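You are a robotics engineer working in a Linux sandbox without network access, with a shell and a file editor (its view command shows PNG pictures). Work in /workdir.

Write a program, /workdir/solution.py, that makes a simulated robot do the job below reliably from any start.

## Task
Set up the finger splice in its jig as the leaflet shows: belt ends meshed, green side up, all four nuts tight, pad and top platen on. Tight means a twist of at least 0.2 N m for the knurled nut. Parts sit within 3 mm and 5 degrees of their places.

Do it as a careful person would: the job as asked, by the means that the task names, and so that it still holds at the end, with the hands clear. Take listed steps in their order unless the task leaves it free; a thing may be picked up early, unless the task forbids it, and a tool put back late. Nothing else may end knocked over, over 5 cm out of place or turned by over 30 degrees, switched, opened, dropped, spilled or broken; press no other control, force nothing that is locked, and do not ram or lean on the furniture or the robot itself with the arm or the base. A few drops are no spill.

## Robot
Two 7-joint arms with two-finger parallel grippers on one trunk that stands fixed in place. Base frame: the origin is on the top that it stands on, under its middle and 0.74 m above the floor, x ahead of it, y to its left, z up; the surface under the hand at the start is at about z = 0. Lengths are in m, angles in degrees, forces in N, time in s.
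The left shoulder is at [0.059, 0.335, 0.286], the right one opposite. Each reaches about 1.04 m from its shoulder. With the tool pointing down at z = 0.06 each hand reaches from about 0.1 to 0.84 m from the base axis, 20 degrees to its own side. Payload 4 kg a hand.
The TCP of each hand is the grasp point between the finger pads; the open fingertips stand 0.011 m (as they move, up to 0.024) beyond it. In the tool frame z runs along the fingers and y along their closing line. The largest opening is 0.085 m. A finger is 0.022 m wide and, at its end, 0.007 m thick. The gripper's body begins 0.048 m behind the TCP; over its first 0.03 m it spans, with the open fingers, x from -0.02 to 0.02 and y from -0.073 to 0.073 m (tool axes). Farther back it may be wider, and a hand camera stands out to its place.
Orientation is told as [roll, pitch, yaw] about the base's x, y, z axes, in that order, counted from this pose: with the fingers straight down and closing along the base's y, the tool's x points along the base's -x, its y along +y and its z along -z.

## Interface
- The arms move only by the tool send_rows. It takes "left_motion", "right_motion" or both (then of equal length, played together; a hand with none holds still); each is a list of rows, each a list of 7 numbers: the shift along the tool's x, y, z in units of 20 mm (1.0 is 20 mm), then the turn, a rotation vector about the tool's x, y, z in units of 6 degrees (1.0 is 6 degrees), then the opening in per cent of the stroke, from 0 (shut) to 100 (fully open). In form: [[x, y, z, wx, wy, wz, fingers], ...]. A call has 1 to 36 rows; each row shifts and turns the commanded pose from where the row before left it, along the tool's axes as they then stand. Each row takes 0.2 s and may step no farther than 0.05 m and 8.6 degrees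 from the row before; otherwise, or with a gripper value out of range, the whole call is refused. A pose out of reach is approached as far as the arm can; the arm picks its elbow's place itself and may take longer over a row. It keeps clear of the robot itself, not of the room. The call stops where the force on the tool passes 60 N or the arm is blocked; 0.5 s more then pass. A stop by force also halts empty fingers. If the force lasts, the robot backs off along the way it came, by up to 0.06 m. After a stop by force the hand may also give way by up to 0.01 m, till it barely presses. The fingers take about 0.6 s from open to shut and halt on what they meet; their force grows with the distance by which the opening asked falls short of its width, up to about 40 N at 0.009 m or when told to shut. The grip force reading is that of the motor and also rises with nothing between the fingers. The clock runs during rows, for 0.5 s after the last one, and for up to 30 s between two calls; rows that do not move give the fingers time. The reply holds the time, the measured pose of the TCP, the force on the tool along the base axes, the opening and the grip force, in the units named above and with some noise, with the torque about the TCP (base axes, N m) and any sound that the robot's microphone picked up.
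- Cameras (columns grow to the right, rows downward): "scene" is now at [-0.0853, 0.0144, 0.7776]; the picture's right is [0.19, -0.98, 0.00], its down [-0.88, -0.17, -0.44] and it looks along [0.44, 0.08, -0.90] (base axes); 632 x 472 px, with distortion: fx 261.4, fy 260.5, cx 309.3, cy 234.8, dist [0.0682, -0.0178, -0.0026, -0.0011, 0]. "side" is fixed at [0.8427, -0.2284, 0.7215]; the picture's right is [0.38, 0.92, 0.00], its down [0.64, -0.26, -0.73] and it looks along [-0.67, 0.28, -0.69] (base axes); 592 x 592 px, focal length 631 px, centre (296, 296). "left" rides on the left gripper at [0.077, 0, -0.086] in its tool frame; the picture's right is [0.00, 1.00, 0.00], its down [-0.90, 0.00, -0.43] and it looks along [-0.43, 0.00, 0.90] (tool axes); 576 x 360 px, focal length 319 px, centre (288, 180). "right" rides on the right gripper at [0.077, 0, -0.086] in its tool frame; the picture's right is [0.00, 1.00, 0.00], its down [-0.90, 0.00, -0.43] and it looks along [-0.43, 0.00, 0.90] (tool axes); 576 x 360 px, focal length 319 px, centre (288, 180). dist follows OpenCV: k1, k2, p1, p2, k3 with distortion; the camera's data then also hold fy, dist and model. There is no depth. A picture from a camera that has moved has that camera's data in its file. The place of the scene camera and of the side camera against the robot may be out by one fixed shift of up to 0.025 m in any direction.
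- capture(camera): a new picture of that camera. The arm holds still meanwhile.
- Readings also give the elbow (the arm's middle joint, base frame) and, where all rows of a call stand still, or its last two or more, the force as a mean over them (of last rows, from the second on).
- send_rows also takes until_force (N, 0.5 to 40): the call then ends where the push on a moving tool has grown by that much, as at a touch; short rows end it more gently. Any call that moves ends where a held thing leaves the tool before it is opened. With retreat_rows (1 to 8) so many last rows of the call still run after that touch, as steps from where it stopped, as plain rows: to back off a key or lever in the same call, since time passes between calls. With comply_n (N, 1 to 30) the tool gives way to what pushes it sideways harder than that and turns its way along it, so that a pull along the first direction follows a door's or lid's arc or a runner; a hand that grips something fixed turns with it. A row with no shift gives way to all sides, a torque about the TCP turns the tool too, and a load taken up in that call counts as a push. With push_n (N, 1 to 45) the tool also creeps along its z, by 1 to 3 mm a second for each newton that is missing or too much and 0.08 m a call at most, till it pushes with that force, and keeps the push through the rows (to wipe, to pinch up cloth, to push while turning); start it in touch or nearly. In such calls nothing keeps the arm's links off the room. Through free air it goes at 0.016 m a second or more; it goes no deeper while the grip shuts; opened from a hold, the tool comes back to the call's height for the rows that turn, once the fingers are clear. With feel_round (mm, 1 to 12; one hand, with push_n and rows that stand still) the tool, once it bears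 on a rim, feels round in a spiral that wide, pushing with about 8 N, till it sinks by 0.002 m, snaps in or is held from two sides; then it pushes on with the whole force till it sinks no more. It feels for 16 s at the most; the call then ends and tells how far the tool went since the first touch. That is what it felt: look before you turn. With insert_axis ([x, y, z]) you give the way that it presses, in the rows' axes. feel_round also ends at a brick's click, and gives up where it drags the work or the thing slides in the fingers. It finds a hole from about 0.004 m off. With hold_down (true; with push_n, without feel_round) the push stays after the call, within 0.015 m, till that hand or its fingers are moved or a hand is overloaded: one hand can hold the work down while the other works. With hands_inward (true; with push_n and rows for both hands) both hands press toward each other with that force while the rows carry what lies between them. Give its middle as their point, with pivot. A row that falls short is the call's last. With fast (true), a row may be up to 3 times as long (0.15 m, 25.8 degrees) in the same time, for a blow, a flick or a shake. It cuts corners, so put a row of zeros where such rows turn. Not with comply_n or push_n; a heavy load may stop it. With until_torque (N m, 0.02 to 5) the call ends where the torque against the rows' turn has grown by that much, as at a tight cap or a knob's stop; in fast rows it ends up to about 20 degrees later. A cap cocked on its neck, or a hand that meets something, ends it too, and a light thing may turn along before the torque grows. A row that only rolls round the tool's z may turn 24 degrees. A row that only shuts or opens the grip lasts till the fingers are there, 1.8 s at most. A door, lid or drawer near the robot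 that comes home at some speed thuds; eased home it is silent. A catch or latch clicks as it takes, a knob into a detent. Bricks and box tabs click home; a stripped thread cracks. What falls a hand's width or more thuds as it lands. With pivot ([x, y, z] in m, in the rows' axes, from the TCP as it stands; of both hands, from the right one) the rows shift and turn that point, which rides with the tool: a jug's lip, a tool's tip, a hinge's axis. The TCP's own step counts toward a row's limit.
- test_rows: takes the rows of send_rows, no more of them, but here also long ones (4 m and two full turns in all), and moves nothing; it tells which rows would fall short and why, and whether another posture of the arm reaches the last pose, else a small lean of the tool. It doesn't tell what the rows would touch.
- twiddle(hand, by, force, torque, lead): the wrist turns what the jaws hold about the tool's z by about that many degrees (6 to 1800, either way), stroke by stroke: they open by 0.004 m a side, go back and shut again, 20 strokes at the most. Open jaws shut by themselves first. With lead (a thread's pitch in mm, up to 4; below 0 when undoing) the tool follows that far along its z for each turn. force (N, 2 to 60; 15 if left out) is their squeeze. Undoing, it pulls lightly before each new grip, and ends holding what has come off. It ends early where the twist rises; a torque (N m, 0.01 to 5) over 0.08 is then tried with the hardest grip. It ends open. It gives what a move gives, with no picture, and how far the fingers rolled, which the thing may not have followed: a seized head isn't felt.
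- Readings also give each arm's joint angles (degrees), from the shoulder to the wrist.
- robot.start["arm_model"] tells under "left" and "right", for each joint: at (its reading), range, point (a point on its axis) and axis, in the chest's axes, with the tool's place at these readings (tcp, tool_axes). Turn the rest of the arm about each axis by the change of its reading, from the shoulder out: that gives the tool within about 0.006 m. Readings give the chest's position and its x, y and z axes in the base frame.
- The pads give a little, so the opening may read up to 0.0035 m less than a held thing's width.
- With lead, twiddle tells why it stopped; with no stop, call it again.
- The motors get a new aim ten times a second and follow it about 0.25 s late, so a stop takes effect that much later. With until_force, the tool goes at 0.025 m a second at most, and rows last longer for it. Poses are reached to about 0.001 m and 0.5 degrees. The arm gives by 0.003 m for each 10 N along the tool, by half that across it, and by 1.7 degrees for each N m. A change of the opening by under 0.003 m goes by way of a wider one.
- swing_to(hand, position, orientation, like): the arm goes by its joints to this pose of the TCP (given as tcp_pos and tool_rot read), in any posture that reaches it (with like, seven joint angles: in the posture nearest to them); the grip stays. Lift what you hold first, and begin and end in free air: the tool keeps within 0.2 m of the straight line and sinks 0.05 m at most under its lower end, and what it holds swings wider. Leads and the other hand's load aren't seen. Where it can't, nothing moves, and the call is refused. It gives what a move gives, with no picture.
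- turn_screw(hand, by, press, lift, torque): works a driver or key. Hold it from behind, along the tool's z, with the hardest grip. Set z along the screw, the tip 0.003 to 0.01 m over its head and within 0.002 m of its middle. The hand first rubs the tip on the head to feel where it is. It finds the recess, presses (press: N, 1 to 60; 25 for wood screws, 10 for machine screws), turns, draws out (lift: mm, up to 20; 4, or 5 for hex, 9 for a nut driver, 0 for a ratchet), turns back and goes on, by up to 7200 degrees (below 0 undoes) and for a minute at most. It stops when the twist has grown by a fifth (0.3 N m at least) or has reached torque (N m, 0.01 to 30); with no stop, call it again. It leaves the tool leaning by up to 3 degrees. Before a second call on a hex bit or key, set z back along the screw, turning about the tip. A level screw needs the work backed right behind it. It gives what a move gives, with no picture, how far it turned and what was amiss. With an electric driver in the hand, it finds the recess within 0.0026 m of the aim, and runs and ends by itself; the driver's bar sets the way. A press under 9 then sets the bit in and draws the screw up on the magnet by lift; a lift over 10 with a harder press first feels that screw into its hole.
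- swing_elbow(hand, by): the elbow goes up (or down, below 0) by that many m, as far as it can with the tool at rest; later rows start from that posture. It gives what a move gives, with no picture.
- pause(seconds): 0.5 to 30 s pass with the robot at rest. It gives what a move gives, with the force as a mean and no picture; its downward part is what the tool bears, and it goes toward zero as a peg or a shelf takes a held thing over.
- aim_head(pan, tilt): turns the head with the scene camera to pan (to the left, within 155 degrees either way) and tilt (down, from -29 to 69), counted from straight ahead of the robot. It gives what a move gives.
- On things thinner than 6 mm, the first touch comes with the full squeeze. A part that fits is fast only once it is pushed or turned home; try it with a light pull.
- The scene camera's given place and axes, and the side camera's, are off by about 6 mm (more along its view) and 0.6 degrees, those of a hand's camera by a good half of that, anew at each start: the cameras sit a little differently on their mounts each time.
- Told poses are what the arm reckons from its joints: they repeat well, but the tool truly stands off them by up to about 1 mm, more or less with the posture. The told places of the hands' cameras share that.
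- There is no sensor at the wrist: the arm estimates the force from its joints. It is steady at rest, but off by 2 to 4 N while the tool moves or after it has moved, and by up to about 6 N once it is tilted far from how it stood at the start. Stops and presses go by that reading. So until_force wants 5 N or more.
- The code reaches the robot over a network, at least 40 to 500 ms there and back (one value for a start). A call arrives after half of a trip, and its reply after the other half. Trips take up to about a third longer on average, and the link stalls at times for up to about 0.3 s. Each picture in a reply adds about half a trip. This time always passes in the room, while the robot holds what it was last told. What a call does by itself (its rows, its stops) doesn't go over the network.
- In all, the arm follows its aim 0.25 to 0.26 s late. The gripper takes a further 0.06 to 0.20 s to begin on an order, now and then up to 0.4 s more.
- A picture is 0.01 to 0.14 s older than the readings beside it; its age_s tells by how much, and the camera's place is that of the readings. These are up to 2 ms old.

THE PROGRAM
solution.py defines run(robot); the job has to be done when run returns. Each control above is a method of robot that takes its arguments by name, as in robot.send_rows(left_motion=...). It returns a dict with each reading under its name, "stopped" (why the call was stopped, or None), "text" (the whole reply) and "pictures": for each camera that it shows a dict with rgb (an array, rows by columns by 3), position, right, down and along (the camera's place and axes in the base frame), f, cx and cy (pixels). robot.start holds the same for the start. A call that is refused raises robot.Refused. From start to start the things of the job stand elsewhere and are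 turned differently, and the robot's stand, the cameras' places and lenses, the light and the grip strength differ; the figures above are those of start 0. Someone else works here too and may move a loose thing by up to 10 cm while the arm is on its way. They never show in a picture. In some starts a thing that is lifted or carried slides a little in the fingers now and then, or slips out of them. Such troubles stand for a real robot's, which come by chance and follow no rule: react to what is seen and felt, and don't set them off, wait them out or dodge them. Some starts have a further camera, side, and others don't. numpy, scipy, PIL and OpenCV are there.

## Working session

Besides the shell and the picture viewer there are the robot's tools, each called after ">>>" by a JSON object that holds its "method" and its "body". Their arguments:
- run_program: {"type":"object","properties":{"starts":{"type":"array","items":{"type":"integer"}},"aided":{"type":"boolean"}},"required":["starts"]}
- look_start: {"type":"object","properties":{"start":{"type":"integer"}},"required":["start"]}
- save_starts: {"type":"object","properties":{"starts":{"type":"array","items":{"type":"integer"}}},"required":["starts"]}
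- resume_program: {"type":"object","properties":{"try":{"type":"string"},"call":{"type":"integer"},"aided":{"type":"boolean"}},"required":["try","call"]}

Start 0 reads:
t: 0.0
left_tcp_pos: [0.4202, 0.1863, 0.275]
left_tool_rot: [0.0, 0.0, 0.0]
left_wrist_force: [0.0, 0.0, 0.0]
left_moment: [0.0, 0.0, 0.0]
left_width: 0.0852
left_grip_force: 0.0
left_joint angles: [-8.7, 17.0, -39.5, 96.9, 11.4, 70.3, 146.6]
left_elbow: [0.176, 0.3551, 0.689]
right_tcp_pos: [0.4091, -0.2097, 0.3606]
right_tool_rot: [0.0, 0.0, 0.0]
right_wrist_force: [0.0, 0.0, 0.0]
right_moment: [0.0, 0.0, 0.0]
right_width: 0.0852
right_grip_force: 0.1
right_joint angles: [-33.4, 20.4, -73.5, 86.7, 19.6, 87.4, 140.1]
right_elbow: [0.1721, -0.4159, 0.682]
chest position: [-0.0, 0.0, 0.286]
chest axes: [[1.0, -0.0002, 0.0], [0.0002, 1.0, 0.0], [0.0, 0.0, 1.0]]
head pan, tilt: [10.9, 63.6]
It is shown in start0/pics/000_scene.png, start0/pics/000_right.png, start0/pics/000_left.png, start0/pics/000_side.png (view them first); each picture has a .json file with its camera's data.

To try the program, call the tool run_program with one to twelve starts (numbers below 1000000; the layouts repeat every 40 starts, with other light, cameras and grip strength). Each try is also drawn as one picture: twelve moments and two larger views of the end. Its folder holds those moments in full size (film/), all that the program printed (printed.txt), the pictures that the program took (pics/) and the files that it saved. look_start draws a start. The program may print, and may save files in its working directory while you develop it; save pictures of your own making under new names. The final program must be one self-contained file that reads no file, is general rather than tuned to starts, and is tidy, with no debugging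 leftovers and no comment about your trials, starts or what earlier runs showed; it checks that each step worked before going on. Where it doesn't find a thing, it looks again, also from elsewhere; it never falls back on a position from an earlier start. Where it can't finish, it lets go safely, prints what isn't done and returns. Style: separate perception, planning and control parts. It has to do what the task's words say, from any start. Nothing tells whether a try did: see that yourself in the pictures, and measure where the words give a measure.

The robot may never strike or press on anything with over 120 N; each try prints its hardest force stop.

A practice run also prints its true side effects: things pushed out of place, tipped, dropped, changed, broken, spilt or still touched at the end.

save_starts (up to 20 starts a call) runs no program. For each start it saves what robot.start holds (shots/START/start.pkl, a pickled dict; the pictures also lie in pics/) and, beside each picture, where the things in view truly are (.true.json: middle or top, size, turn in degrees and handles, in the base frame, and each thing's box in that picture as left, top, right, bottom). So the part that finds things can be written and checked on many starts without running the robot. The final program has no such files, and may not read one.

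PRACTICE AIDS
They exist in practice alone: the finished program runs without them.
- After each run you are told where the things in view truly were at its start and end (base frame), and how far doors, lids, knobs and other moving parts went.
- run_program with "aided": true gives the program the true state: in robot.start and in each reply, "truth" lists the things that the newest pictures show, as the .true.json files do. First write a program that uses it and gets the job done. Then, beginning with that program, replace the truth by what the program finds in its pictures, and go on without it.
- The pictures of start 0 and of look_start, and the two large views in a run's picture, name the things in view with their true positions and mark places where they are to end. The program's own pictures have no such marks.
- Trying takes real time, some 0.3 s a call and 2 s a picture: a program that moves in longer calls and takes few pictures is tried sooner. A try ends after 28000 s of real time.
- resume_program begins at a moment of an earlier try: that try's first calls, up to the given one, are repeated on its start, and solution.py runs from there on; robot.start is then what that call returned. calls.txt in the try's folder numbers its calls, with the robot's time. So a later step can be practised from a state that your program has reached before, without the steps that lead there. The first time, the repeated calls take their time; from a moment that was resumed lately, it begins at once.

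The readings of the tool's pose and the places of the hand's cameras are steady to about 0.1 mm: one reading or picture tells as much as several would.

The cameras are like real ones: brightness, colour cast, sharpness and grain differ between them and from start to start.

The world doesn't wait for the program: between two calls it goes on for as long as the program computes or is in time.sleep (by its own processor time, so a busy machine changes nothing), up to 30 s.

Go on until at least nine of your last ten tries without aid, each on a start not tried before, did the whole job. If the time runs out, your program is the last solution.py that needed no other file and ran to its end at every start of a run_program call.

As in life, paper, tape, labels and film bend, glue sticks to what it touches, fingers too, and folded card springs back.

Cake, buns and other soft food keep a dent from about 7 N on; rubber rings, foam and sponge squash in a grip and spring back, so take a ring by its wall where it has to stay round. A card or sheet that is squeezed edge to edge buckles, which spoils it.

```bash
cd /workdir; ls -laR . | head -50; cat start0/pics/*.json; nproc; free -g; python3 -c "import cv2, scipy, numpy; print(cv2.__version__, scipy.__version__, numpy.__version__)"
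```

```text
.:
total 16
drwxr-xr-x  4 agent agent 4096 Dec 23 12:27 .
drwxr-xr-x 22 root  root  4096 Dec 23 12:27 ..
drwxr-xr-x  2 agent agent 4096 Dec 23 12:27 pics
drwxr-xr-x  3 agent agent 4096 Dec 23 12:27 start0

./pics:
total 8
drwxr-xr-x 2 agent agent 4096 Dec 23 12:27 .
drwxr-xr-x 4 agent agent 4096 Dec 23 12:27 ..

./start0:
total 12
drwxr-xr-x 3 agent agent 4096 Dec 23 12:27 .
drwxr-xr-x 4 agent agent 4096 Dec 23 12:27 ..
drwxr-xr-x 2 agent agent 4096 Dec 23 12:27 pics

./start0/pics:
total 1484
drwxr-xr-x 2 agent agent   4096 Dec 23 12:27 .
drwxr-xr-x 3 agent agent   4096 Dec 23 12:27 ..
-rw-r--r-- 1 agent agent    195 Jan  1  1970 000_left.json
-rw-r--r-- 1 agent agent 324967 Jan  1  1970 000_left.png
-rw-r--r-- 1 agent agent    198 Jan  1  1970 000_right.json
-rw-r--r-- 1 agent agent 261339 Jan  1  1970 000_right.png
-rw-r--r-- 1 agent agent    278 Jan  1  1970 000_scene.json
-rw-r--r-- 1 agent agent 413099 Jan  1  1970 000_scene.png
-rw-r--r-- 1 agent agent    196 Jan  1  1970 000_side.json
-rw-r--r-- 1 agent agent 489159 Jan  1  1970 000_side.png
{"position": [0.343, 0.185, 0.3617], "right": [-0.0003, 1.0, -0.0005], "down": [0.9016, 0.0005, 0.4324], "along": [0.4324, -0.0004, -0.9016], "f": 319.3, "cx": 288.0, "cy": 180.0, "age_s": 0.035}{"position": [0.3319, -0.2094, 0.4467], "right": [-0.0006, 1.0, -0.0007], "down": [0.9017, 0.0008, 0.4323], "along": [0.4323, -0.0003, -0.9017], "f": 319.3, "cx": 288.0, "cy": 180.0, "age_s": 0.051}{"position": [-0.0853, 0.0144, 0.7776], "right": [0.1888, -0.982, 0.0], "down": [-0.8798, -0.1691, -0.4442], "along": [0.4362, 0.0839, -0.8959], "f": 261.4, "cx": 309.3, "cy": 234.8, "fy": 260.5, "dist": [0.0682, -0.0178, -0.0026, -0.0011, 0], "model": "radial", "age_s": 0.026}{"position": [0.8427, -0.2284, 0.7215], "right": [0.382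, 0.9242, 0.0], "down": [0.636, -0.2629, -0.7255], "along": [-0.6705, 0.2771, -0.6882], "f": 631.2, "cx": 296.0, "cy": 296.0, "age_s": 0.047}2
               total        used        free      shared  buff/cache   available
Mem:               3           0           3           0           0           3
Swap:              0           0           0
4.12.0 1.16.1 2.3.5
```

View /workdir/start0/pics/000_scene.png

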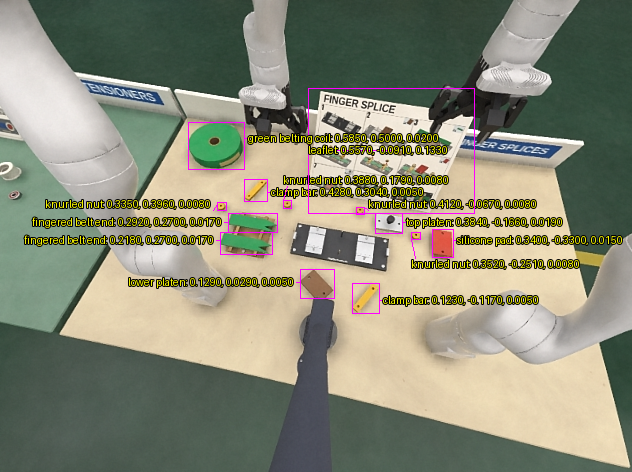

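View /workdir/start0/pics/000_right.png

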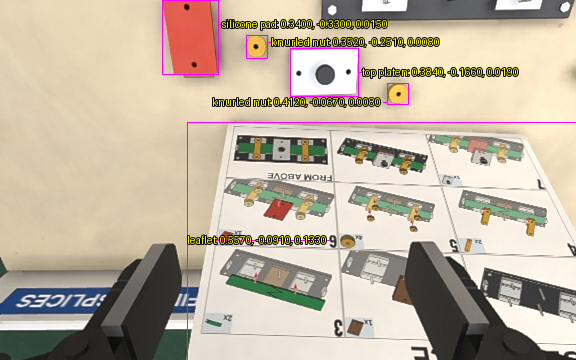

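View /workdir/start0/pics/000_left.png

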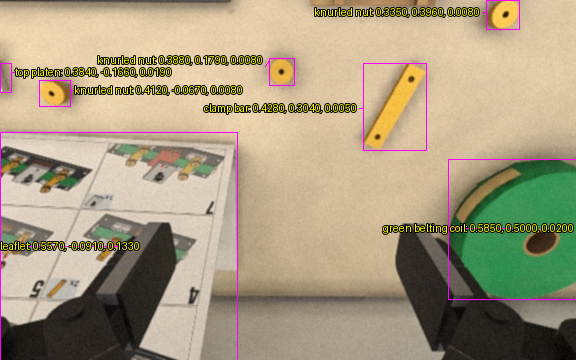

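View /workdir/start0/pics/000_side.png

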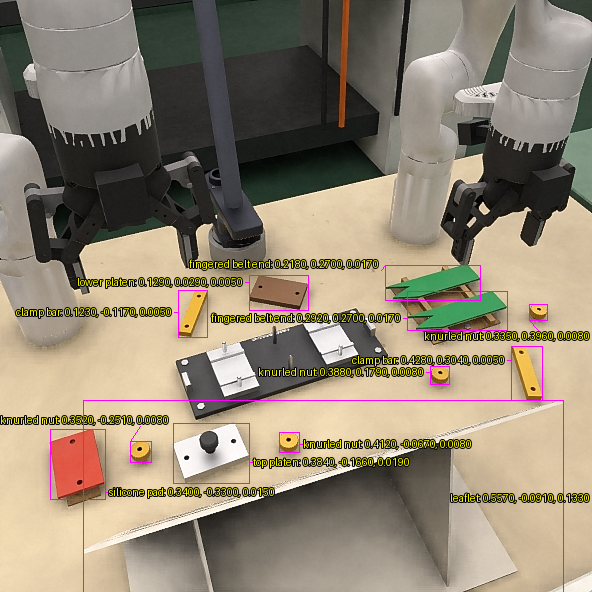

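>>> {"method": "save_starts", "body": {"starts": [0,1,2,3,4,5,6,7,8,9,10,11,12,13,14,15,16,17,18,19]}}

```text
shots/0: start.pkl, pics/000_scene.true.json, pics/000_right.true.json, pics/000_left.true.json, pics/000_side.true.json
shots/1: start.pkl, pics/000_scene.true.json, pics/000_right.true.json, pics/000_left.true.json, pics/000_side.true.json
shots/2: start.pkl, pics/000_scene.true.json, pics/000_right.true.json, pics/000_left.true.json, pics/000_side.true.json
shots/3: start.pkl, pics/000_scene.true.json, pics/000_right.true.json, pics/000_left.true.json, pics/000_side.true.json
shots/4: start.pkl, pics/000_scene.true.json, pics/000_right.true.json, pics/000_left.true.json, pics/000_side.true.json
shots/5: start.pkl, pics/000_scene.true.json, pics/000_right.true.json, pics/000_left.true.json, pics/000_side.true.json
shots/6: start.pkl, pics/000_scene.true.json, pics/000_right.true.json, pics/000_left.true.json, pics/000_side.true.json
shots/7: start.pkl, pics/000_scene.true.json, pics/000_right.true.json, pics/000_left.true.json, pics/000_side.true.json
shots/8: start.pkl, pics/000_scene.true.json, pics/000_right.true.json, pics/000_left.true.json, pics/000_side.true.json
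shots/9: start.pkl, pics/000_scene.true.json, pics/000_right.true.json, pics/000_left.true.json, pics/000_side.true.json
shots/10: start.pkl, pics/000_scene.true.json, pics/000_right.true.json, pics/000_left.true.json, pics/000_side.true.json
shots/11: start.pkl, pics/000_scene.true.json, pics/000_right.true.json, pics/000_left.true.json, pics/000_side.true.json
shots/12: start.pkl, pics/000_scene.true.json, pics/000_right.true.json, pics/000_left.true.json, pics/000_side.true.json
shots/13: start.pkl, pics/000_scene.true.json, pics/000_right.true.json, pics/000_left.true.json, pics/000_side.true.json
shots/14: start.pkl, pics/000_scene.true.json, pics/000_right.true.json, pics/000_left.true.json, pics/000_side.true.json
shots/15: start.pkl, pics/000_scene.true.json, pics/000_right.true.json, pics/000_left.true.json, pics/000_side.true.json
shots/16: start.pkl, pics/000_scene.true.json, pics/000_right.true.json, pics/000_left.true.json, pics/000_side.true.json
shots/17: start.pkl, pics/000_scene.true.json, pics/000_right.true.json, pics/000_left.true.json, pics/000_side.true.json
shots/18: start.pkl, pics/000_scene.true.json, pics/000_right.true.json, pics/000_left.true.json, pics/000_side.true.json
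start 19: the simulator could not run this start; take another
```

>>> {"method": "look_start", "body": {"start": 1}}

```text
t: 0.0
left_tcp_pos: [0.4595, -0.0059, 0.3633]
left_tool_rot: [0.1, 0.1, 0.0]
left_wrist_force: [0.0, 0.0, 0.0]
left_moment: [0.0, 0.0, 0.0]
left_width: 0.0853
left_grip_force: 0.0
left_joint angles: [40.1, 29.7, 0.4, 56.3, -0.2, 94.1, 140.2]
left_elbow: [0.2231, 0.2001, 0.6509]
right_tcp_pos: [0.4531, -0.5026, 0.2774]
right_tool_rot: [0.1, -0.2, 0.0]
right_wrist_force: [0.0, 0.0, 0.0]
right_moment: [0.0, 0.0, 0.0]
right_width: 0.0853
right_grip_force: 0.1
right_joint angles: [6.0, 20.7, 42.3, 91.4, -14.6, 73.4, -141.4]
right_elbow: [0.2131, -0.3209, 0.678]
chest position: [-0.0001, 0.0, 0.2858]
chest axes: [[1.0, -0.0002, 0.0], [0.0002, 1.0, 0.0], [0.0, 0.0, 1.0]]
head pan, tilt: [-6.5, 62.0]
pictures: runs/002_start1/pics/000_scene.png, runs/002_start1/pics/000_right.png, runs/002_start1/pics/000_left.png, runs/002_start1/pics/000_side.png
```

```bash
cd /workdir; cat shots/0/pics/000_scene.true.json; echo; ls shots/*/pics | head -30; python3 -c "
import pickle
s=pickle.load(open('shots/0/start.pkl','rb'))
for k,v in s.items():
    if k=='pictures':
        for c,p in v.items(): print(c,{a:(b.shape if hasattr(b,'shape') and b.ndim>1 else b) for a,b in p.items()})
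    else: print(k,repr(v))
"
```

```text
{"time_s": 0.0, "things": [{"name": "lower platen", "centre": [0.129, 0.029, 0.005], "size": [0.056, 0.086, 0.01], "yaw": 143.0, "tilt": 0, "foot_top_z": [0.0, 0.01], "box": [300, 269, 334, 298]}, {"name": "fingered belt end", "centre": [0.218, 0.27, 0.017], "size": [0.159, 0.04, 0.005], "yaw": -90.0, "tilt": 0, "foot_top_z": [0.014, 0.019], "box": [220, 232, 272, 254]}, {"name": "fingered belt end", "centre": [0.292, 0.27, 0.017], "size": [0.159, 0.04, 0.005], "yaw": -90.0, "tilt": 0, "foot_top_z": [0.014, 0.019], "box": [228, 213, 277, 232]}, {"name": "clamp bar", "centre": [0.428, 0.304, 0.005], "size": [0.02, 0.096, 0.01], "yaw": 67.0, "tilt": 0, "foot_top_z": [0.0, 0.01], "box": [244, 179, 267, 201]}, {"name": "clamp bar", "centre": [0.123, -0.117, 0.005], "size": [0.02, 0.096, 0.01], "yaw": 59.0, "tilt": 0, "foot_top_z": [0.0, 0.01], "box": [352, 283, 379, 313]}, {"name": "silicone pad", "centre": [0.34, -0.33, 0.015], "size": [0.056, 0.086, 0.005], "yaw": -90.0, "tilt": 0, "foot_top_z": [0.012, 0.017], "box": [432, 229, 453, 257]}, {"name": "top platen", "centre": [0.384, -0.166, 0.019], "size": [0.056, 0.086, 0.038], "yaw": 1.0, "tilt": 0, "foot_top_z": [0.0, 0.038], "box": [375, 213, 402, 233]}, {"name": "knurled nut", "centre": [0.335, 0.396, 0.008], "size": [0.026, 0.026, 0.016], "yaw": -53.0, "tilt": 0, "foot_top_z": [0.0, 0.016], "box": [217, 202, 226, 210]}, {"name": "knurled nut", "centre": [0.388, 0.179, 0.008], "size": [0.026, 0.026, 0.016], "yaw": 118.0, "tilt": 0, "foot_top_z": [0.0, 0.016], "box": [283, 200, 291, 208]}, {"name": "knurled nut", "centre": [0.412, -0.067, 0.008], "size": [0.026, 0.026, 0.016], "yaw": -42.0, "tilt": 0, "foot_top_z": [0.0, 0.016], "box": [356, 207, 364, 214]}, {"name": "knurled nut",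 "centre": [0.352, -0.251, 0.008], "size": [0.026, 0.026, 0.016], "yaw": 149.0, "tilt": 0, "foot_top_z": [0.0, 0.016], "box": [411, 232, 420, 239]}, {"name": "leaflet", "centre": [0.557, -0.091, 0.133], "size": [0.42, 0.193, 0.265], "yaw": -93.0, "tilt": 0, "foot_top_z": [0.0, 0.265], "box": [308, 88, 474, 213]}, {"name": "green belting coil", "centre": [0.585, 0.5, 0.02], "size": [0.19, 0.185, 0.04], "yaw": -60.0, "tilt": 0, "foot_top_z": [0.0, 0.04], "box": [188, 122, 244, 169]}]}
shots/0/pics:
000_left.json
000_left.png
000_left.true.json
000_right.json
000_right.png
000_right.true.json
000_scene.json
000_scene.png
000_scene.true.json
000_side.json
000_side.png
000_side.true.json

shots/1/pics:
000_left.json
000_left.png
000_left.true.json
000_right.json
000_right.png
000_right.true.json
000_scene.json
000_scene.png
000_scene.true.json
000_side.json
000_side.png
000_side.true.json

shots/10/pics:
000_left.json
stopped None
text 't: 0.0\nleft_tcp_pos: [0.4202, 0.1863, 0.275]\nleft_tool_rot: [0.0, 0.0, 0.0]\nleft_wrist_force: [0.0, 0.0, 0.0]\nleft_moment: [0.0, 0.0, 0.0]\nleft_width: 0.0852\nleft_grip_force: 0.0\nleft_joint angles: [-8.7, 17.0, -39.5, 96.9, 11.4, 70.3, 146.6]\nleft_elbow: [0.176, 0.3551, 0.689]\nright_tcp_pos: [0.4091, -0.2097, 0.3606]\nright_tool_rot: [0.0, 0.0, 0.0]\nright_wrist_force: [0.0, 0.0, 0.0]\nright_moment: [0.0, 0.0, 0.0]\nright_width: 0.0852\nright_grip_force: 0.1\nright_joint angles: [-33.4, 20.4, -73.5, 86.7, 19.6, 87.4, 140.1]\nright_elbow: [0.1721, -0.4159, 0.682]\nchest position: [-0.0, 0.0, 0.286]\nchest axes: [[1.0, -0.0002, 0.0], [0.0002, 1.0, 0.0], [0.0, 0.0, 1.0]]\nhead pan, tilt: [10.9, 63.6]'
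t 0.0
left_tcp_pos [0.4202, 0.1863, 0.275]
left_tool_rot [0.0, 0.0, 0.0]
left_wrist_force [0.0, 0.0, 0.0]
left_moment [0.0, 0.0, 0.0]
left_width 0.0852
left_grip_force 0.0
left_joint angles [-8.7, 17.0, -39.5, 96.9, 11.4, 70.3, 146.6]
left_elbow [0.176, 0.3551, 0.689]
right_tcp_pos [0.4091, -0.2097, 0.3606]
right_tool_rot [0.0, 0.0, 0.0]
right_wrist_force [0.0, 0.0, 0.0]
right_moment [0.0, 0.0, 0.0]
right_width 0.0852
right_grip_force 0.1
right_joint angles [-33.4, 20.4, -73.5, 86.7, 19.6, 87.4, 140.1]
right_elbow [0.1721, -0.4159, 0.682]
chest position [-0.0, 0.0, 0.286]
chest axes [[1.0, -0.0002, 0.0], [0.0002, 1.0, 0.0], [0.0, 0.0, 1.0]]
head pan, tilt [10.9, 63.6]
scene {'position': array([-0.0853,  0.0144,  0.7776]), 'right': array([ 0.1888, -0.982 ,  0.    ]), 'down': array([-0.8798, -0.1691, -0.4442]), 'along': array([ 0.4362,  0.0839, -0.8959]), 'f': 261.4, 'cx': 309.3, 'cy': 234.8, 'fy': 260.5, 'dist': array([ 0.0682, -0.0178, -0.0026, -0.0011,  0.    ]), 'model': 'radial', 'age_s': 0.026, 'rgb': (472, 632, 3)}
right {'position': array([ 0.3319, -0.2094,  0.4467]), 'right': array([-6.e-04,  1.e+00, -7.e-04]), 'down': array([9.017e-01, 8.000e-04, 4.323e-01]), 'along': array([ 4.323e-01, -3.000e-04, -9.017e-01]), 'f': 319.3, 'cx': 288.0, 'cy': 180.0, 'age_s': 0.051, 'rgb': (360, 576, 3)}
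left {'position': array([0.343 , 0.185 , 0.3617]), 'right': array([-3.e-04,  1.e+00, -5.e-04]), 'down': array([9.016e-01, 5.000e-04, 4.324e-01]), 'along': array([ 4.324e-01, -4.000e-04, -9.016e-01]), 'f': 319.3, 'cx': 288.0, 'cy': 180.0, 'age_s': 0.035, 'rgb': (360, 576, 3)}
side {'position': array([ 0.8427, -0.2284,  0.7215]), 'right': array([0.382 , 0.9242, 0.    ]), 'down': array([ 0.636 , -0.2629, -0.7255]), 'along': array([-0.6705,  0.2771, -0.6882]), 'f': 631.2, 'cx': 296.0, 'cy': 296.0, 'age_s': 0.047, 'rgb': (592, 592, 3)}
arm_model {'left': {'at': [-8.74, 16.96, -39.49, 96.86, 11.37, 70.25, 146.64], 'range': [[-175.0, 175.0], [-126.0, 126.0], [-175.0, 175.0], [2.0, 145.0], [-175.0, 175.0], [-117.0, 117.0], [-175.0, 175.0]], 'point': [[0.06, 0.33, -0.1283], [0.0592, 0.3353, 0.0], [0.1189, 0.3509, 0.2013], [0.1764, 0.3548, 0.4037], [0.3371, 0.2414, 0.3345], [0.4203, 0.1864, 0.2987], [0.4202, 0.1863, 0.1312]], 'axis': [[0.0, 0.0, -1.0], [-0.152, 0.9884, 0.0], [0.2883, 0.0443, 0.9565], [0.4839, 0.8553, -0.1855], [0.7859, -0.5179, -0.3377], [0.5502, 0.835, 0.0], [0.0001, 0.0, -1.0]], 'slides': [False, False, False, False, False, False, False], 'tcp': [0.4202, 0.1862, -0.0108], 'tool_axes': [[-1.0, 0.0004, -0.0001], [0.0004, 1.0, 0.0], [0.0001, 0.0, -1.0]]}, 'right': {'at': [-33.45, 20.41, -73.49, 86.75, 19.59, 87.36, 140.08], 'range': [[-175.0, 175.0], [-126.0, 126.0], [-175.0, 175.0], [2.0, 145.0], [-175.0, 175.0], [-117.0, 117.0], [-175.0, 175.0]], 'point': [[0.06, -0.33, -0.1283], [0.057, -0.3345, 0.0], [0.1147, -0.3802, 0.1972], [0.1721, -0.416, 0.3965], [0.328, -0.2777, 0.3891], [0.4091, -0.2096, 0.3843], [0.4091, -0.2096, 0.2168]], 'axis': [[0.0, 0.0, 1.0], [0.5512, 0.8344, 0.0], [-0.2909, 0.1922, -0.9372], [-0.5931, 0.7325, 0.3343], [-0.766, -0.6412, 0.0458],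 [-0.6419, 0.7668, -0.0007], [-0.0006, 0.0004, 1.0]], 'slides': [False, False, False, False, False, False, False], 'tcp': [0.4091, -0.2096, 0.0748], 'tool_axes': [[-1.0, -0.0002, -0.0006], [-0.0002, 1.0, -0.0004], [0.0006, -0.0004, -1.0]]}}
```

View /workdir/runs/002_start1/pics/000_scene.png

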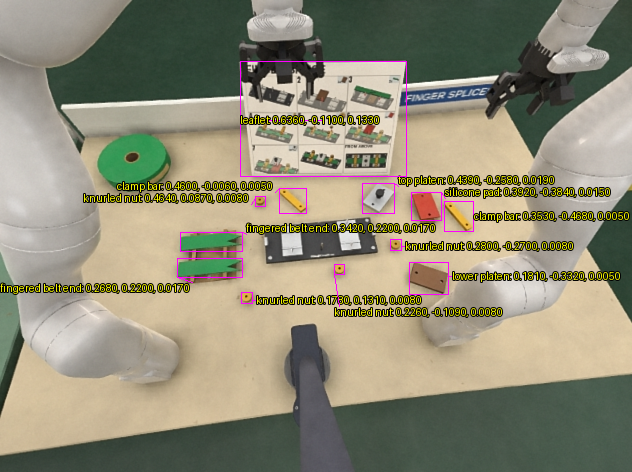

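```bash
cd /workdir; mkdir -p dev; cat > dev/mont.py <<'E'
import pickle,cv2,numpy as np,glob,sys
ids=[int(a) for a in sys.argv[2:]]
ims=[]
for i in ids:
    s=pickle.load(open(f'shots/{i}/start.pkl','rb'))
    im=s['pictures']['scene']['rgb'][:,:,::-1].copy()
    print(i,im.shape,list(s['pictures']),s['pictures']['scene']['f'],s['pictures']['scene']['position'],s['pictures']['left']['rgb'].shape,s['pictures']['left']['f'],s['left_tcp_pos'],s['right_tcp_pos'],s['chest position'])
    im=cv2.resize(im,(632,472)); cv2.putText(im,str(i),(10,30),0,1,(0,0,255),2)
    ims.append(im)
while len(ims)%3: ims.append(ims[0]*0)
cv2.imwrite(sys.argv[1],np.vstack([np.hstack(ims[i:i+3]) for i in range(0,len(ims),3)]))
E
python3 dev/mont.py dev/m1.png 0 1 2 3 4 5 6 7 8; python3 dev/mont.py dev/m2.png 9 10 11 12 13 14 15 16 17
```

```text
0 (472, 632, 3) ['scene', 'right', 'left', 'side'] 261.4 [-0.0853  0.0144  0.7776] (360, 576, 3) 319.3 [0.4202, 0.1863, 0.275] [0.4091, -0.2097, 0.3606] [-0.0, 0.0, 0.286]
1 (472, 632, 3) ['scene', 'right', 'left', 'side'] 318.3 [-0.0817 -0.0089  0.7798] (360, 576, 3) 319.3 [0.4595, -0.0059, 0.3633] [0.4531, -0.5026, 0.2774] [-0.0001, 0.0, 0.2858]
2 (472, 632, 3) ['scene', 'right', 'left', 'side'] 245.8 [-0.0843 -0.0057  0.7776] (360, 576, 3) 319.3 [0.4478, 0.1057, 0.3041] [0.4616, -0.2863, 0.3624] [-0.0, -0.0002, 0.2859]
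3 (472, 632, 3) ['scene', 'right', 'left', 'side'] 321.9 [-0.0846  0.0056  0.7772] (360, 576, 3) 319.3 [0.4046, 0.4909, 0.2975] [0.3761, 0.0036, 0.3187] [0.0001, 0.0001, 0.2858]
4 (472, 632, 3) ['scene', 'right', 'left', 'side'] 236.2 [-0.0867  0.0308  0.7804] (360, 576, 3) 319.3 [0.4268, 0.3358, 0.3017] [0.5353, -0.0941, 0.2579] [-0.0001, -0.0, 0.2859]
5 (472, 632, 3) ['scene', 'right', 'left', 'side'] 234.6 [-8.750e-02  4.000e-04  7.749e-01] (360, 576, 3) 319.3 [0.4532, 0.0786, 0.3489] [0.4758, -0.3365, 0.2667] [-0.0001, 0.0001, 0.2858]
6 (472, 632, 3) ['scene', 'right', 'left', 'side'] 296.0 [-0.0914 -0.0029  0.7722] (360, 576, 3) 319.3 [0.4596, 0.0177, 0.364] [0.3521, -0.2952, 0.3537] [0.0001, -0.0001, 0.2858]
7 (472, 632, 3) ['scene', 'right', 'left', 'side'] 252.3 [-0.0796  0.0013  0.7812] (360, 576, 3) 319.3 [0.5368, 0.0868, 0.3038] [0.4741, -0.2658, 0.2935] [-0.0001, -0.0001, 0.2857]
8 (472, 632, 3) ['scene', 'right', 'left', 'side'] 251.1 [-0.0938  0.0105  0.7712] (360, 576, 3) 319.3 [0.4884, 0.2392, 0.2674] [0.432, -0.1584, 0.2988] [-0.0, 0.0003, 0.2858]
9 (472, 632, 3) ['scene', 'right', 'left', 'side'] 258.7 [-0.0959 -0.0407  0.7776] (360, 576, 3) 319.3 [0.4539, -0.0763, 0.3386] [0.4464, -0.5997, 0.2637] [0.0001, -0.0, 0.2858]
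10 (472, 632, 3) ['scene', 'right', 'left', 'side'] 233.7 [-0.0814  0.0162  0.781 ] (360, 576, 3) 319.3 [0.4079, 0.2112, 0.3536] [0.3657, -0.0878, 0.3417] [-0.0001, 0.0001, 0.2858]
11 (472, 632, 3) ['scene', 'right', 'left', 'side'] 243.9 [-0.0828 -0.0285  0.7828] (360, 576, 3) 319.3 [0.4556, -0.0639, 0.3643] [0.403, -0.4999, 0.2806] [0.0001, 0.0001, 0.2857]
12 (472, 632, 3) ['scene', 'right', 'left', 'side'] 238.3 [-0.0793  0.0018  0.7814] (360, 576, 3) 319.3 [0.4978, 0.2176, 0.2787] [0.4325, -0.1575, 0.2621] [-0.0, -0.0, 0.286]
13 (472, 632, 3) ['scene', 'right', 'left', 'side'] 267.9 [-0.0829  0.0031  0.7785] (360, 576, 3) 319.3 [0.4439, 0.1211, 0.2599] [0.4626, -0.2856, 0.2964] [0.0, -0.0, 0.2859]
14 (472, 632, 3) ['scene', 'right', 'left', 'side'] 236.7 [-0.0939  0.0114  0.7712] (360, 576, 3) 319.3 [0.4411, 0.3171, 0.2778] [0.4523, -0.0831, 0.2713] [0.0001, 0.0001, 0.2858]
15 (472, 632, 3) ['scene', 'right', 'left', 'side'] 320.3 [-0.0802  0.0059  0.7809] (360, 576, 3) 319.3 [0.4359, 0.1447, 0.3095] [0.4683, -0.2761, 0.2807] [-0.0, -0.0001, 0.2858]
16 (472, 632, 3) ['scene', 'right', 'left', 'side'] 242.7 [-0.0971  0.0232  0.7712] (360, 576, 3) 319.3 [0.4981, 0.2193, 0.2877] [0.4313, -0.1613, 0.2568] [-0.0001, 0.0001, 0.2857]
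17 (472, 632, 3) ['scene', 'right', 'left', 'side'] 232.5 [-0.0766 -0.0041  0.7839] (360, 576, 3) 319.3 [0.4452, 0.1135, 0.3288] [0.463, -0.2846, 0.2659] [-0.0001, 0.0, 0.2857]
```

>>> {"method": "save_starts", "body": {"starts": [20,21,22,23,24,25,26,27,28,29,30,31,32,33,34,35,36,37,38,39]}}

```text
shots/20: start.pkl, pics/000_scene.true.json, pics/000_right.true.json, pics/000_left.true.json, pics/000_side.true.json
shots/21: start.pkl, pics/000_scene.true.json, pics/000_right.true.json, pics/000_left.true.json, pics/000_side.true.json
shots/22: start.pkl, pics/000_scene.true.json, pics/000_right.true.json, pics/000_left.true.json, pics/000_side.true.json
shots/23: start.pkl, pics/000_scene.true.json, pics/000_right.true.json, pics/000_left.true.json, pics/000_side.true.json
shots/24: start.pkl, pics/000_scene.true.json, pics/000_right.true.json, pics/000_left.true.json, pics/000_side.true.json
shots/25: start.pkl, pics/000_scene.true.json, pics/000_right.true.json, pics/000_left.true.json, pics/000_side.true.json
shots/26: start.pkl, pics/000_scene.true.json, pics/000_right.true.json, pics/000_left.true.json, pics/000_side.true.json
shots/27: start.pkl, pics/000_scene.true.json, pics/000_right.true.json, pics/000_left.true.json, pics/000_side.true.json
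shots/28: start.pkl, pics/000_scene.true.json, pics/000_right.true.json, pics/000_left.true.json, pics/000_side.true.json
shots/29: start.pkl, pics/000_scene.true.json, pics/000_right.true.json, pics/000_left.true.json, pics/000_side.true.json
shots/30: start.pkl, pics/000_scene.true.json, pics/000_right.true.json, pics/000_left.true.json, pics/000_side.true.json
shots/31: start.pkl, pics/000_scene.true.json, pics/000_right.true.json, pics/000_left.true.json, pics/000_side.true.json
shots/32: start.pkl, pics/000_scene.true.json, pics/000_right.true.json, pics/000_left.true.json, pics/000_side.true.json
shots/33: start.pkl, pics/000_scene.true.json, pics/000_right.true.json, pics/000_left.true.json, pics/000_side.true.json
shots/34: start.pkl, pics/000_scene.true.json, pics/000_right.true.json, pics/000_left.true.json, pics/000_side.true.json
shots/35: start.pkl, pics/000_scene.true.json, pics/000_right.true.json, pics/000_left.true.json, pics/000_side.true.json
shots/36: start.pkl, pics/000_scene.true.json, pics/000_right.true.json, pics/000_left.true.json, pics/000_side.true.json
shots/37: start.pkl, pics/000_scene.true.json, pics/000_right.true.json, pics/000_left.true.json, pics/000_side.true.json
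shots/38: start.pkl, pics/000_scene.true.json, pics/000_right.true.json, pics/000_left.true.json, pics/000_side.true.json
shots/39: start.pkl, pics/000_scene.true.json, pics/000_right.true.json, pics/000_left.true.json, pics/000_side.true.json
```

View /workdir/dev/m1.png

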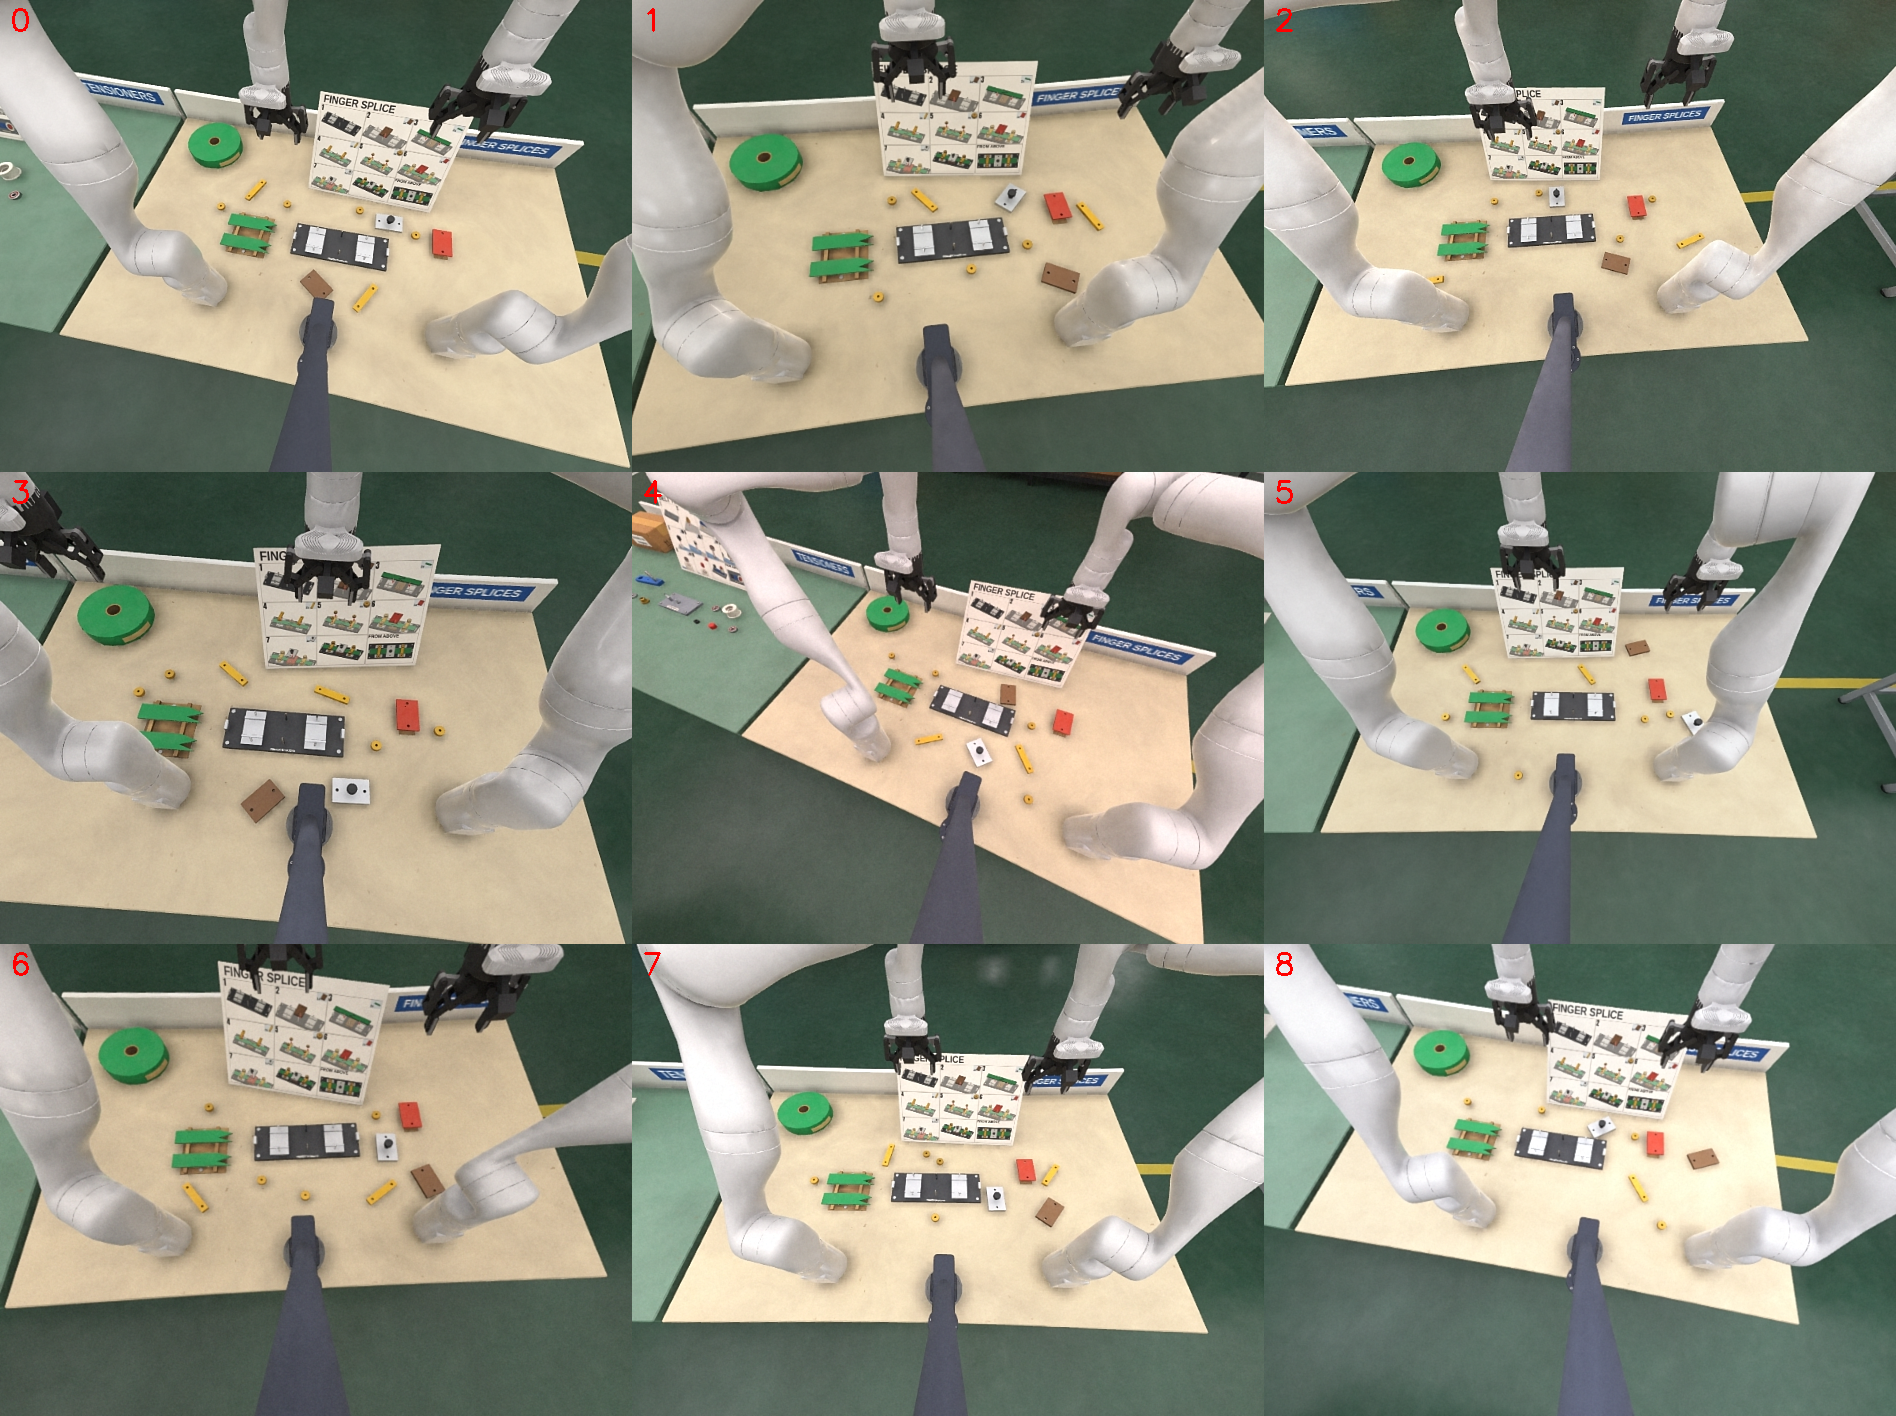

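```bash
cd /workdir; cat > dev/truth.py <<'E'
import json,glob,pickle
def things(i):
    out={}
    for f in sorted(glob.glob(f'/workdir/shots/{i}/pics/*.true.json')):
        for t in json.load(open(f))['things']:
            out[(t['name'],tuple(t['centre']))]=t
    return list(out.values())
if __name__=='__main__':
    import numpy as np, collections, matplotlib
    d=collections.defaultdict(list)
    for i in range(40):
        if i==19: continue
        for t in things(i): d[t['name']].append(t['centre']+t['size']+[t['yaw'],t['tilt']])
    np.set_printoptions(suppress=True,linewidth=200)
    for k,v in d.items():
        v=np.array(v); print(k,len(v)); print('  ',v.min(0)); print('  ',v.max(0))
E
python3 - <<'E'
import sys; sys.path.insert(0,'/workdir/dev')
from truth import things
import numpy as np, collections,pickle
d=collections.defaultdict(list)
for i in range(40):
    if i==19: continue
    T=things(i)
    for t in T: d[t['name']].append(t['centre']+t['size']+[t['yaw'],t['tilt']])
    print(i,[ (t['centre'][:2],t['yaw'],t['size'][0]) for t in T if 'belt end' in t['name']],[ (t['centre'][:2],t['yaw']) for t in T if 'pad' in t['name'] or 'leaf' in t['name']], list(pickle.load(open(f'/workdir/shots/{i}/start.pkl','rb'))['pictures'])[3:])
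np.set_printoptions(suppress=True,linewidth=200)
for k,v in d.items():
    v=np.array(v); print(k,len(v)); print('  ',v.min(0)); print('  ',v.max(0))
E
python3 -c "import matplotlib" ; pip list 2>/dev/null
```

```text
0 [([0.218, 0.27], -90.0, 0.159), ([0.292, 0.27], -90.0, 0.159)] [([0.34, -0.33], -90.0), ([0.557, -0.091], -93.0)] ['side']
1 [([0.268, 0.22], -90.0, 0.159), ([0.342, 0.22], -90.0, 0.159)] [([0.392, -0.384], -88.0), ([0.636, -0.11], -96.0)] ['side']
2 [([0.268, 0.32], -90.0, 0.159), ([0.342, 0.32], -90.0, 0.159)] [([0.39, -0.28], -90.0), ([0.635, 0.04], -94.0)] ['side']
3 [([0.168, 0.37], -90.0, 0.159), ([0.242, 0.37], -90.0, 0.159)] [([0.29, -0.23], -90.0), ([0.522, -0.042], -84.0)] ['side']
4 [([0.268, 0.37], -90.0, 0.159), ([0.342, 0.37], -90.0, 0.159)] [([0.39, -0.23], -90.0), ([0.613, 0.014], -85.0)] ['side']
5 [([0.218, 0.27], -90.0, 0.159), ([0.292, 0.27], -90.0, 0.159)] [([0.34, -0.33], -90.0), ([0.577, 0.033], -87.0)] ['side']
6 [([0.268, 0.27], -90.0, 0.159), ([0.342, 0.27], -90.0, 0.159)] [([0.39, -0.33], -90.0), ([0.579, -0.014], -103.0)] ['side']
7 [([0.268, 0.32], -90.0, 0.159), ([0.342, 0.32], -90.0, 0.159)] [([0.39, -0.283], -90.0), ([0.606, -0.046], -92.0)] ['side']
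8 [([0.268, 0.42], -90.0, 0.159), ([0.342, 0.42], -90.0, 0.159)] [([0.389, -0.181], -87.0), ([0.591, 0.007], -90.0)] ['side']
9 [([0.268, 0.02], -90.0, 0.159), ([0.342, 0.02], -90.0, 0.159)] [([0.39, -0.58], -90.0), ([0.605, -0.37], -89.0)] ['side']
10 [([0.268, 0.42], -90.0, 0.159), ([0.342, 0.42], -90.0, 0.159)] [([0.39, -0.18], -90.0), ([0.612, 0.111], -83.0)] ['side']
11 [([0.268, 0.17], -90.0, 0.159), ([0.342, 0.17], -90.0, 0.159)] [([0.39, -0.43], -90.0), ([0.617, -0.222], -79.0)] ['side']
12 [([0.268, 0.32], -90.0, 0.159), ([0.342, 0.32], -90.0, 0.159)] [([0.39, -0.28], -90.0), ([0.639, 0.059], -89.0)] ['side']
13 [([0.268, 0.27], -90.0, 0.159), ([0.342, 0.27], -90.0, 0.159)] [([0.39, -0.33], -90.0), ([0.613, 0.024], -93.0)] ['side']
14 [([0.218, 0.47], -90.0, 0.159), ([0.292, 0.47], -90.0, 0.159)] [([0.34, -0.13], -90.0), ([0.578, 0.229], -93.0)] ['side']
15 [([0.268, 0.32], -90.0, 0.159), ([0.342, 0.32], -90.0, 0.159)] [([0.39, -0.28], -90.0), ([0.548, 0.016], -105.0)] ['side']
16 [([0.268, 0.42], -90.0, 0.159), ([0.342, 0.42], -90.0, 0.159)] [([0.39, -0.18], -90.0), ([0.563, 0.206], -107.0)] ['side']
17 [([0.168, 0.27], -90.0, 0.159), ([0.242, 0.27], -90.0, 0.159)] [([0.29, -0.33], -90.0), ([0.531, -0.102], -95.0)] ['side']
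18 [([0.268, 0.32], -90.0, 0.159), ([0.342, 0.32], -90.0, 0.159)] [([0.39, -0.28], -90.0), ([0.62, 0.091], -95.0)] ['side']
20 [([0.168, 0.22], -90.0, 0.159), ([0.242, 0.22], -90.0, 0.159)] [([0.29, -0.38], -90.0), ([0.547, -0.048], -93.0)] ['side']
21 [([0.268, 0.32], -90.0, 0.159), ([0.342, 0.32], -90.0, 0.159)] [([0.389, -0.279], -87.0), ([0.598, -0.043], -102.0)] ['side']
22 [([0.283, 0.32], -90.0, 0.159), ([0.342, 0.32], -90.0, 0.159)] [([0.39, -0.28], -90.0), ([0.616, 0.106], -88.0)] ['side']
23 [([0.168, 0.22], -90.0, 0.159), ([0.242, 0.22], -90.0, 0.159)] [([0.29, -0.38], -90.0), ([0.511, -0.011], -88.0)] ['side']
24 [([0.268, 0.22], -90.0, 0.159), ([0.342, 0.22], -90.0, 0.159)] [([0.39, -0.38], -90.0), ([0.606, -0.122], -87.0)] ['side']
25 [([0.268, 0.17], -90.0, 0.159), ([0.342, 0.17], -90.0, 0.159)] [([0.39, -0.43], -90.0), ([0.624, -0.1], -89.0)] ['side']
26 [([0.268, 0.37], -90.0, 0.159), ([0.342, 0.37], -90.0, 0.159)] [([0.39, -0.23], -90.0), ([0.642, 0.1], -89.0)] ['side']
27 [([0.268, 0.32], -90.0, 0.159), ([0.342, 0.32], -90.0, 0.159)] [([0.389, -0.277], -87.0), ([0.625, 0.061], -82.0)] ['side']
28 [([0.268, 0.42], -90.0, 0.159), ([0.342, 0.42], -90.0, 0.159)] [([0.39, -0.18], -90.0), ([0.622, 0.264], -91.0)] ['side']
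29 [([0.268, 0.32], -90.0, 0.159), ([0.342, 0.32], -90.0, 0.159)] [([0.39, -0.28], -90.0), ([0.642, 0.035], -89.0)] ['side']
30 [([0.268, 0.22], -90.0, 0.159), ([0.342, 0.22], -90.0, 0.159)] [([0.39, -0.38], -90.0), ([0.567, -0.075], -100.0)] ['side']
31 [([0.218, 0.27], -90.0, 0.159), ([0.292, 0.27], -90.0, 0.159)] [([0.34, -0.33], -90.0), ([0.532, -0.133], -95.0)] ['side']
32 [([0.268, 0.22], -90.0, 0.159), ([0.342, 0.22], -90.0, 0.159)] [([0.39, -0.38], -90.0), ([0.604, 0.042], -90.0)] ['side']
33 [([0.87, 0.082], -180.0, 0.159), ([0.87, 0.008], -180.0, 0.159)] [([0.27, -0.04], 180.0), ([0.506, -0.289], -178.0)] ['side']
34 [([0.268, 0.17], -90.0, 0.159), ([0.342, 0.17], -90.0, 0.159)] [([0.39, -0.43], -90.0), ([0.611, -0.214], -90.0)] ['side']
35 [([0.268, 0.32], -90.0, 0.159), ([0.342, 0.32], -90.0, 0.159)] [([0.39, -0.28], -90.0), ([0.608, 0.035], -90.0)] ['side']
36 [([0.268, 0.42], -90.0, 0.159), ([0.342, 0.42], -90.0, 0.159)] [([0.39, -0.18], -90.0), ([0.566, 0.106], -82.0)] ['side']
37 [([0.87, 0.082], 180.0, 0.159), ([0.87, 0.008], 180.0, 0.159)] [([0.27, -0.04], 180.0), ([0.598, -0.303], -179.0)] ['side']
38 [([0.268, 0.32], -90.0, 0.159), ([0.342, 0.32], -90.0, 0.159)] [([0.389, -0.283], -91.0), ([0.638, -0.039], -94.0)] ['side']
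39 [([0.268, 0.32], -90.0, 0.159), ([0.342, 0.32], -90.0, 0.159)] [([0.39, -0.28], -90.0), ([0.598, 0.062], -91.0)] ['side']
lower platen 39
   [   0.047   -0.668    0.005    0.056    0.086    0.01  -169.       0.   ]
   [  0.533   0.204   0.005   0.056   0.086   0.01  160.      0.   ]
fingered belt end 78
   [   0.168    0.008    0.017    0.159    0.04     0.005 -180.       0.   ]
   [  0.87    0.47    0.017   0.159   0.04    0.005 180.      0.   ]
clamp bar 77
   [   0.064   -0.552    0.005    0.02     0.096    0.01  -177.       0.   ]
   [  0.635   0.607   0.005   0.02    0.096   0.01  173.      0.   ]
silicone pad 39
   [  0.27   -0.58    0.015   0.056   0.086   0.005 -91.      0.   ]
   [  0.392  -0.04    0.015   0.056   0.086   0.005 180.      0.   ]
top platen 39
   [   0.051   -0.549    0.019    0.056    0.086    0.038 -180.       0.   ]
   [  0.549   0.144   0.019   0.056   0.086   0.038 176.      0.   ]
knurled nut 155
   [   0.023   -0.687    0.008    0.026    0.026    0.016 -179.       0.   ]
   [  1.012   0.618   0.008   0.026   0.026   0.016 175.      0.   ]
leaflet 39
   [   0.506   -0.37     0.133    0.42     0.193    0.265 -179.       0.   ]
   [  0.642   0.264   0.133   0.42    0.193   0.265 -79.      0.   ]
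green belting coil 6
   [  0.535   0.5     0.02    0.19    0.185   0.04  -60.      0.   ]
   [  0.635   0.6     0.02    0.19    0.185   0.04  -60.      0.   ]Traceback (most recent call last):
  File "<string>", line 1, in <module>
    import matplotlib
ModuleNotFoundError: No module named 'matplotlib'
```

```bash
cd /workdir; python3 dev/mont.py dev/m2.png 33 37 9 14 22 11; python3 - <<'E'
import sys; sys.path.insert(0,'/workdir/dev')
from truth import things
for i in (33,37,9):
    print(i)
    for t in things(i): print('  ',t['name'],t['centre'],t['yaw'])
E
```

```text
33 (472, 632, 3) ['scene', 'right', 'left', 'side'] 301.1 [-0.0735 -0.0013  0.7867] (360, 576, 3) 319.3 [0.3828, 0.2553, 0.3354] [0.3745, -0.0376, 0.2861] [0.0001, 0.0002, 0.286]
37 (472, 632, 3) ['scene', 'right', 'left', 'side'] 281.3 [-0.0739  0.0022  0.7863] (360, 576, 3) 319.3 [0.4109, 0.2073, 0.3391] [0.4397, -0.136, 0.3029] [-0.0001, 0.0, 0.2858]
9 (472, 632, 3) ['scene', 'right', 'left', 'side'] 258.7 [-0.0959 -0.0407  0.7776] (360, 576, 3) 319.3 [0.4539, -0.0763, 0.3386] [0.4464, -0.5997, 0.2637] [0.0001, -0.0, 0.2858]
14 (472, 632, 3) ['scene', 'right', 'left', 'side'] 236.7 [-0.0939  0.0114  0.7712] (360, 576, 3) 319.3 [0.4411, 0.3171, 0.2778] [0.4523, -0.0831, 0.2713] [0.0001, 0.0001, 0.2858]
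22 (472, 632, 3) ['scene', 'right', 'left', 'side'] 254.2 [-0.0868 -0.0094  0.7759] (360, 576, 3) 319.3 [0.4928, 0.2297, 0.2992] [0.4325, -0.1562, 0.2984] [0.0, 0.0001, 0.2856]
11 (472, 632, 3) ['scene', 'right', 'left', 'side'] 243.9 [-0.0828 -0.0285  0.7828] (360, 576, 3) 319.3 [0.4556, -0.0639, 0.3643] [0.403, -0.4999, 0.2806] [0.0001, 0.0001, 0.2857]
33
   lower platen [0.487, 0.204, 0.005] -5.0
   fingered belt end [0.87, 0.082, 0.017] -180.0
   fingered belt end [0.87, 0.008, 0.017] -180.0
   clamp bar [0.635, -0.11, 0.005] -15.0
   clamp bar [0.148, -0.076, 0.005] 88.0
   silicone pad [0.27, -0.04, 0.015] 180.0
   top platen [0.294, 0.084, 0.019] 56.0
   knurled nut [0.753, -0.112, 0.008] -20.0
   knurled nut [0.621, 0.193, 0.008] 18.0
   knurled nut [0.38, 0.19, 0.008] -59.0
   knurled nut [0.277, 0.222, 0.008] -125.0
   leaflet [0.506, -0.289, 0.133] -178.0
37
   lower platen [0.362, 0.056, 0.005] 85.0
   fingered belt end [0.87, 0.082, 0.017] 180.0
   fingered belt end [0.87, 0.008, 0.017] 180.0
   clamp bar [0.541, 0.183, 0.005] 38.0
   clamp bar [0.369, 0.181, 0.005] -167.0
   silicone pad [0.27, -0.04, 0.015] 180.0
   top platen [0.549, -0.107, 0.019] 103.0
   knurled nut [1.012, 0.115, 0.008] -113.0
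   knurled nut [0.657, -0.097, 0.008] 116.0
   knurled nut [0.333, -0.086, 0.008] 115.0
   knurled nut [0.12, -0.017, 0.008] 56.0
   leaflet [0.598, -0.303, 0.133] -179.0
9
   lower platen [0.115, -0.668, 0.005] 10.0
   fingered belt end [0.268, 0.02, 0.017] -90.0
   fingered belt end [0.342, 0.02, 0.017] -90.0
   clamp bar [0.356, 0.22, 0.005] -162.0
   clamp bar [0.433, -0.348, 0.005] 34.0
   silicone pad [0.39, -0.58, 0.015] -90.0
   top platen [0.412, -0.47, 0.019] -98.0
   knurled nut [0.436, 0.038, 0.008] -83.0
   knurled nut [0.121, -0.057, 0.008] 123.0
   knurled nut [0.368, -0.687, 0.008] 3.0
   knurled nut [0.169, -0.382, 0.008] -62.0
   leaflet [0.605, -0.37, 0.133] -89.0
```

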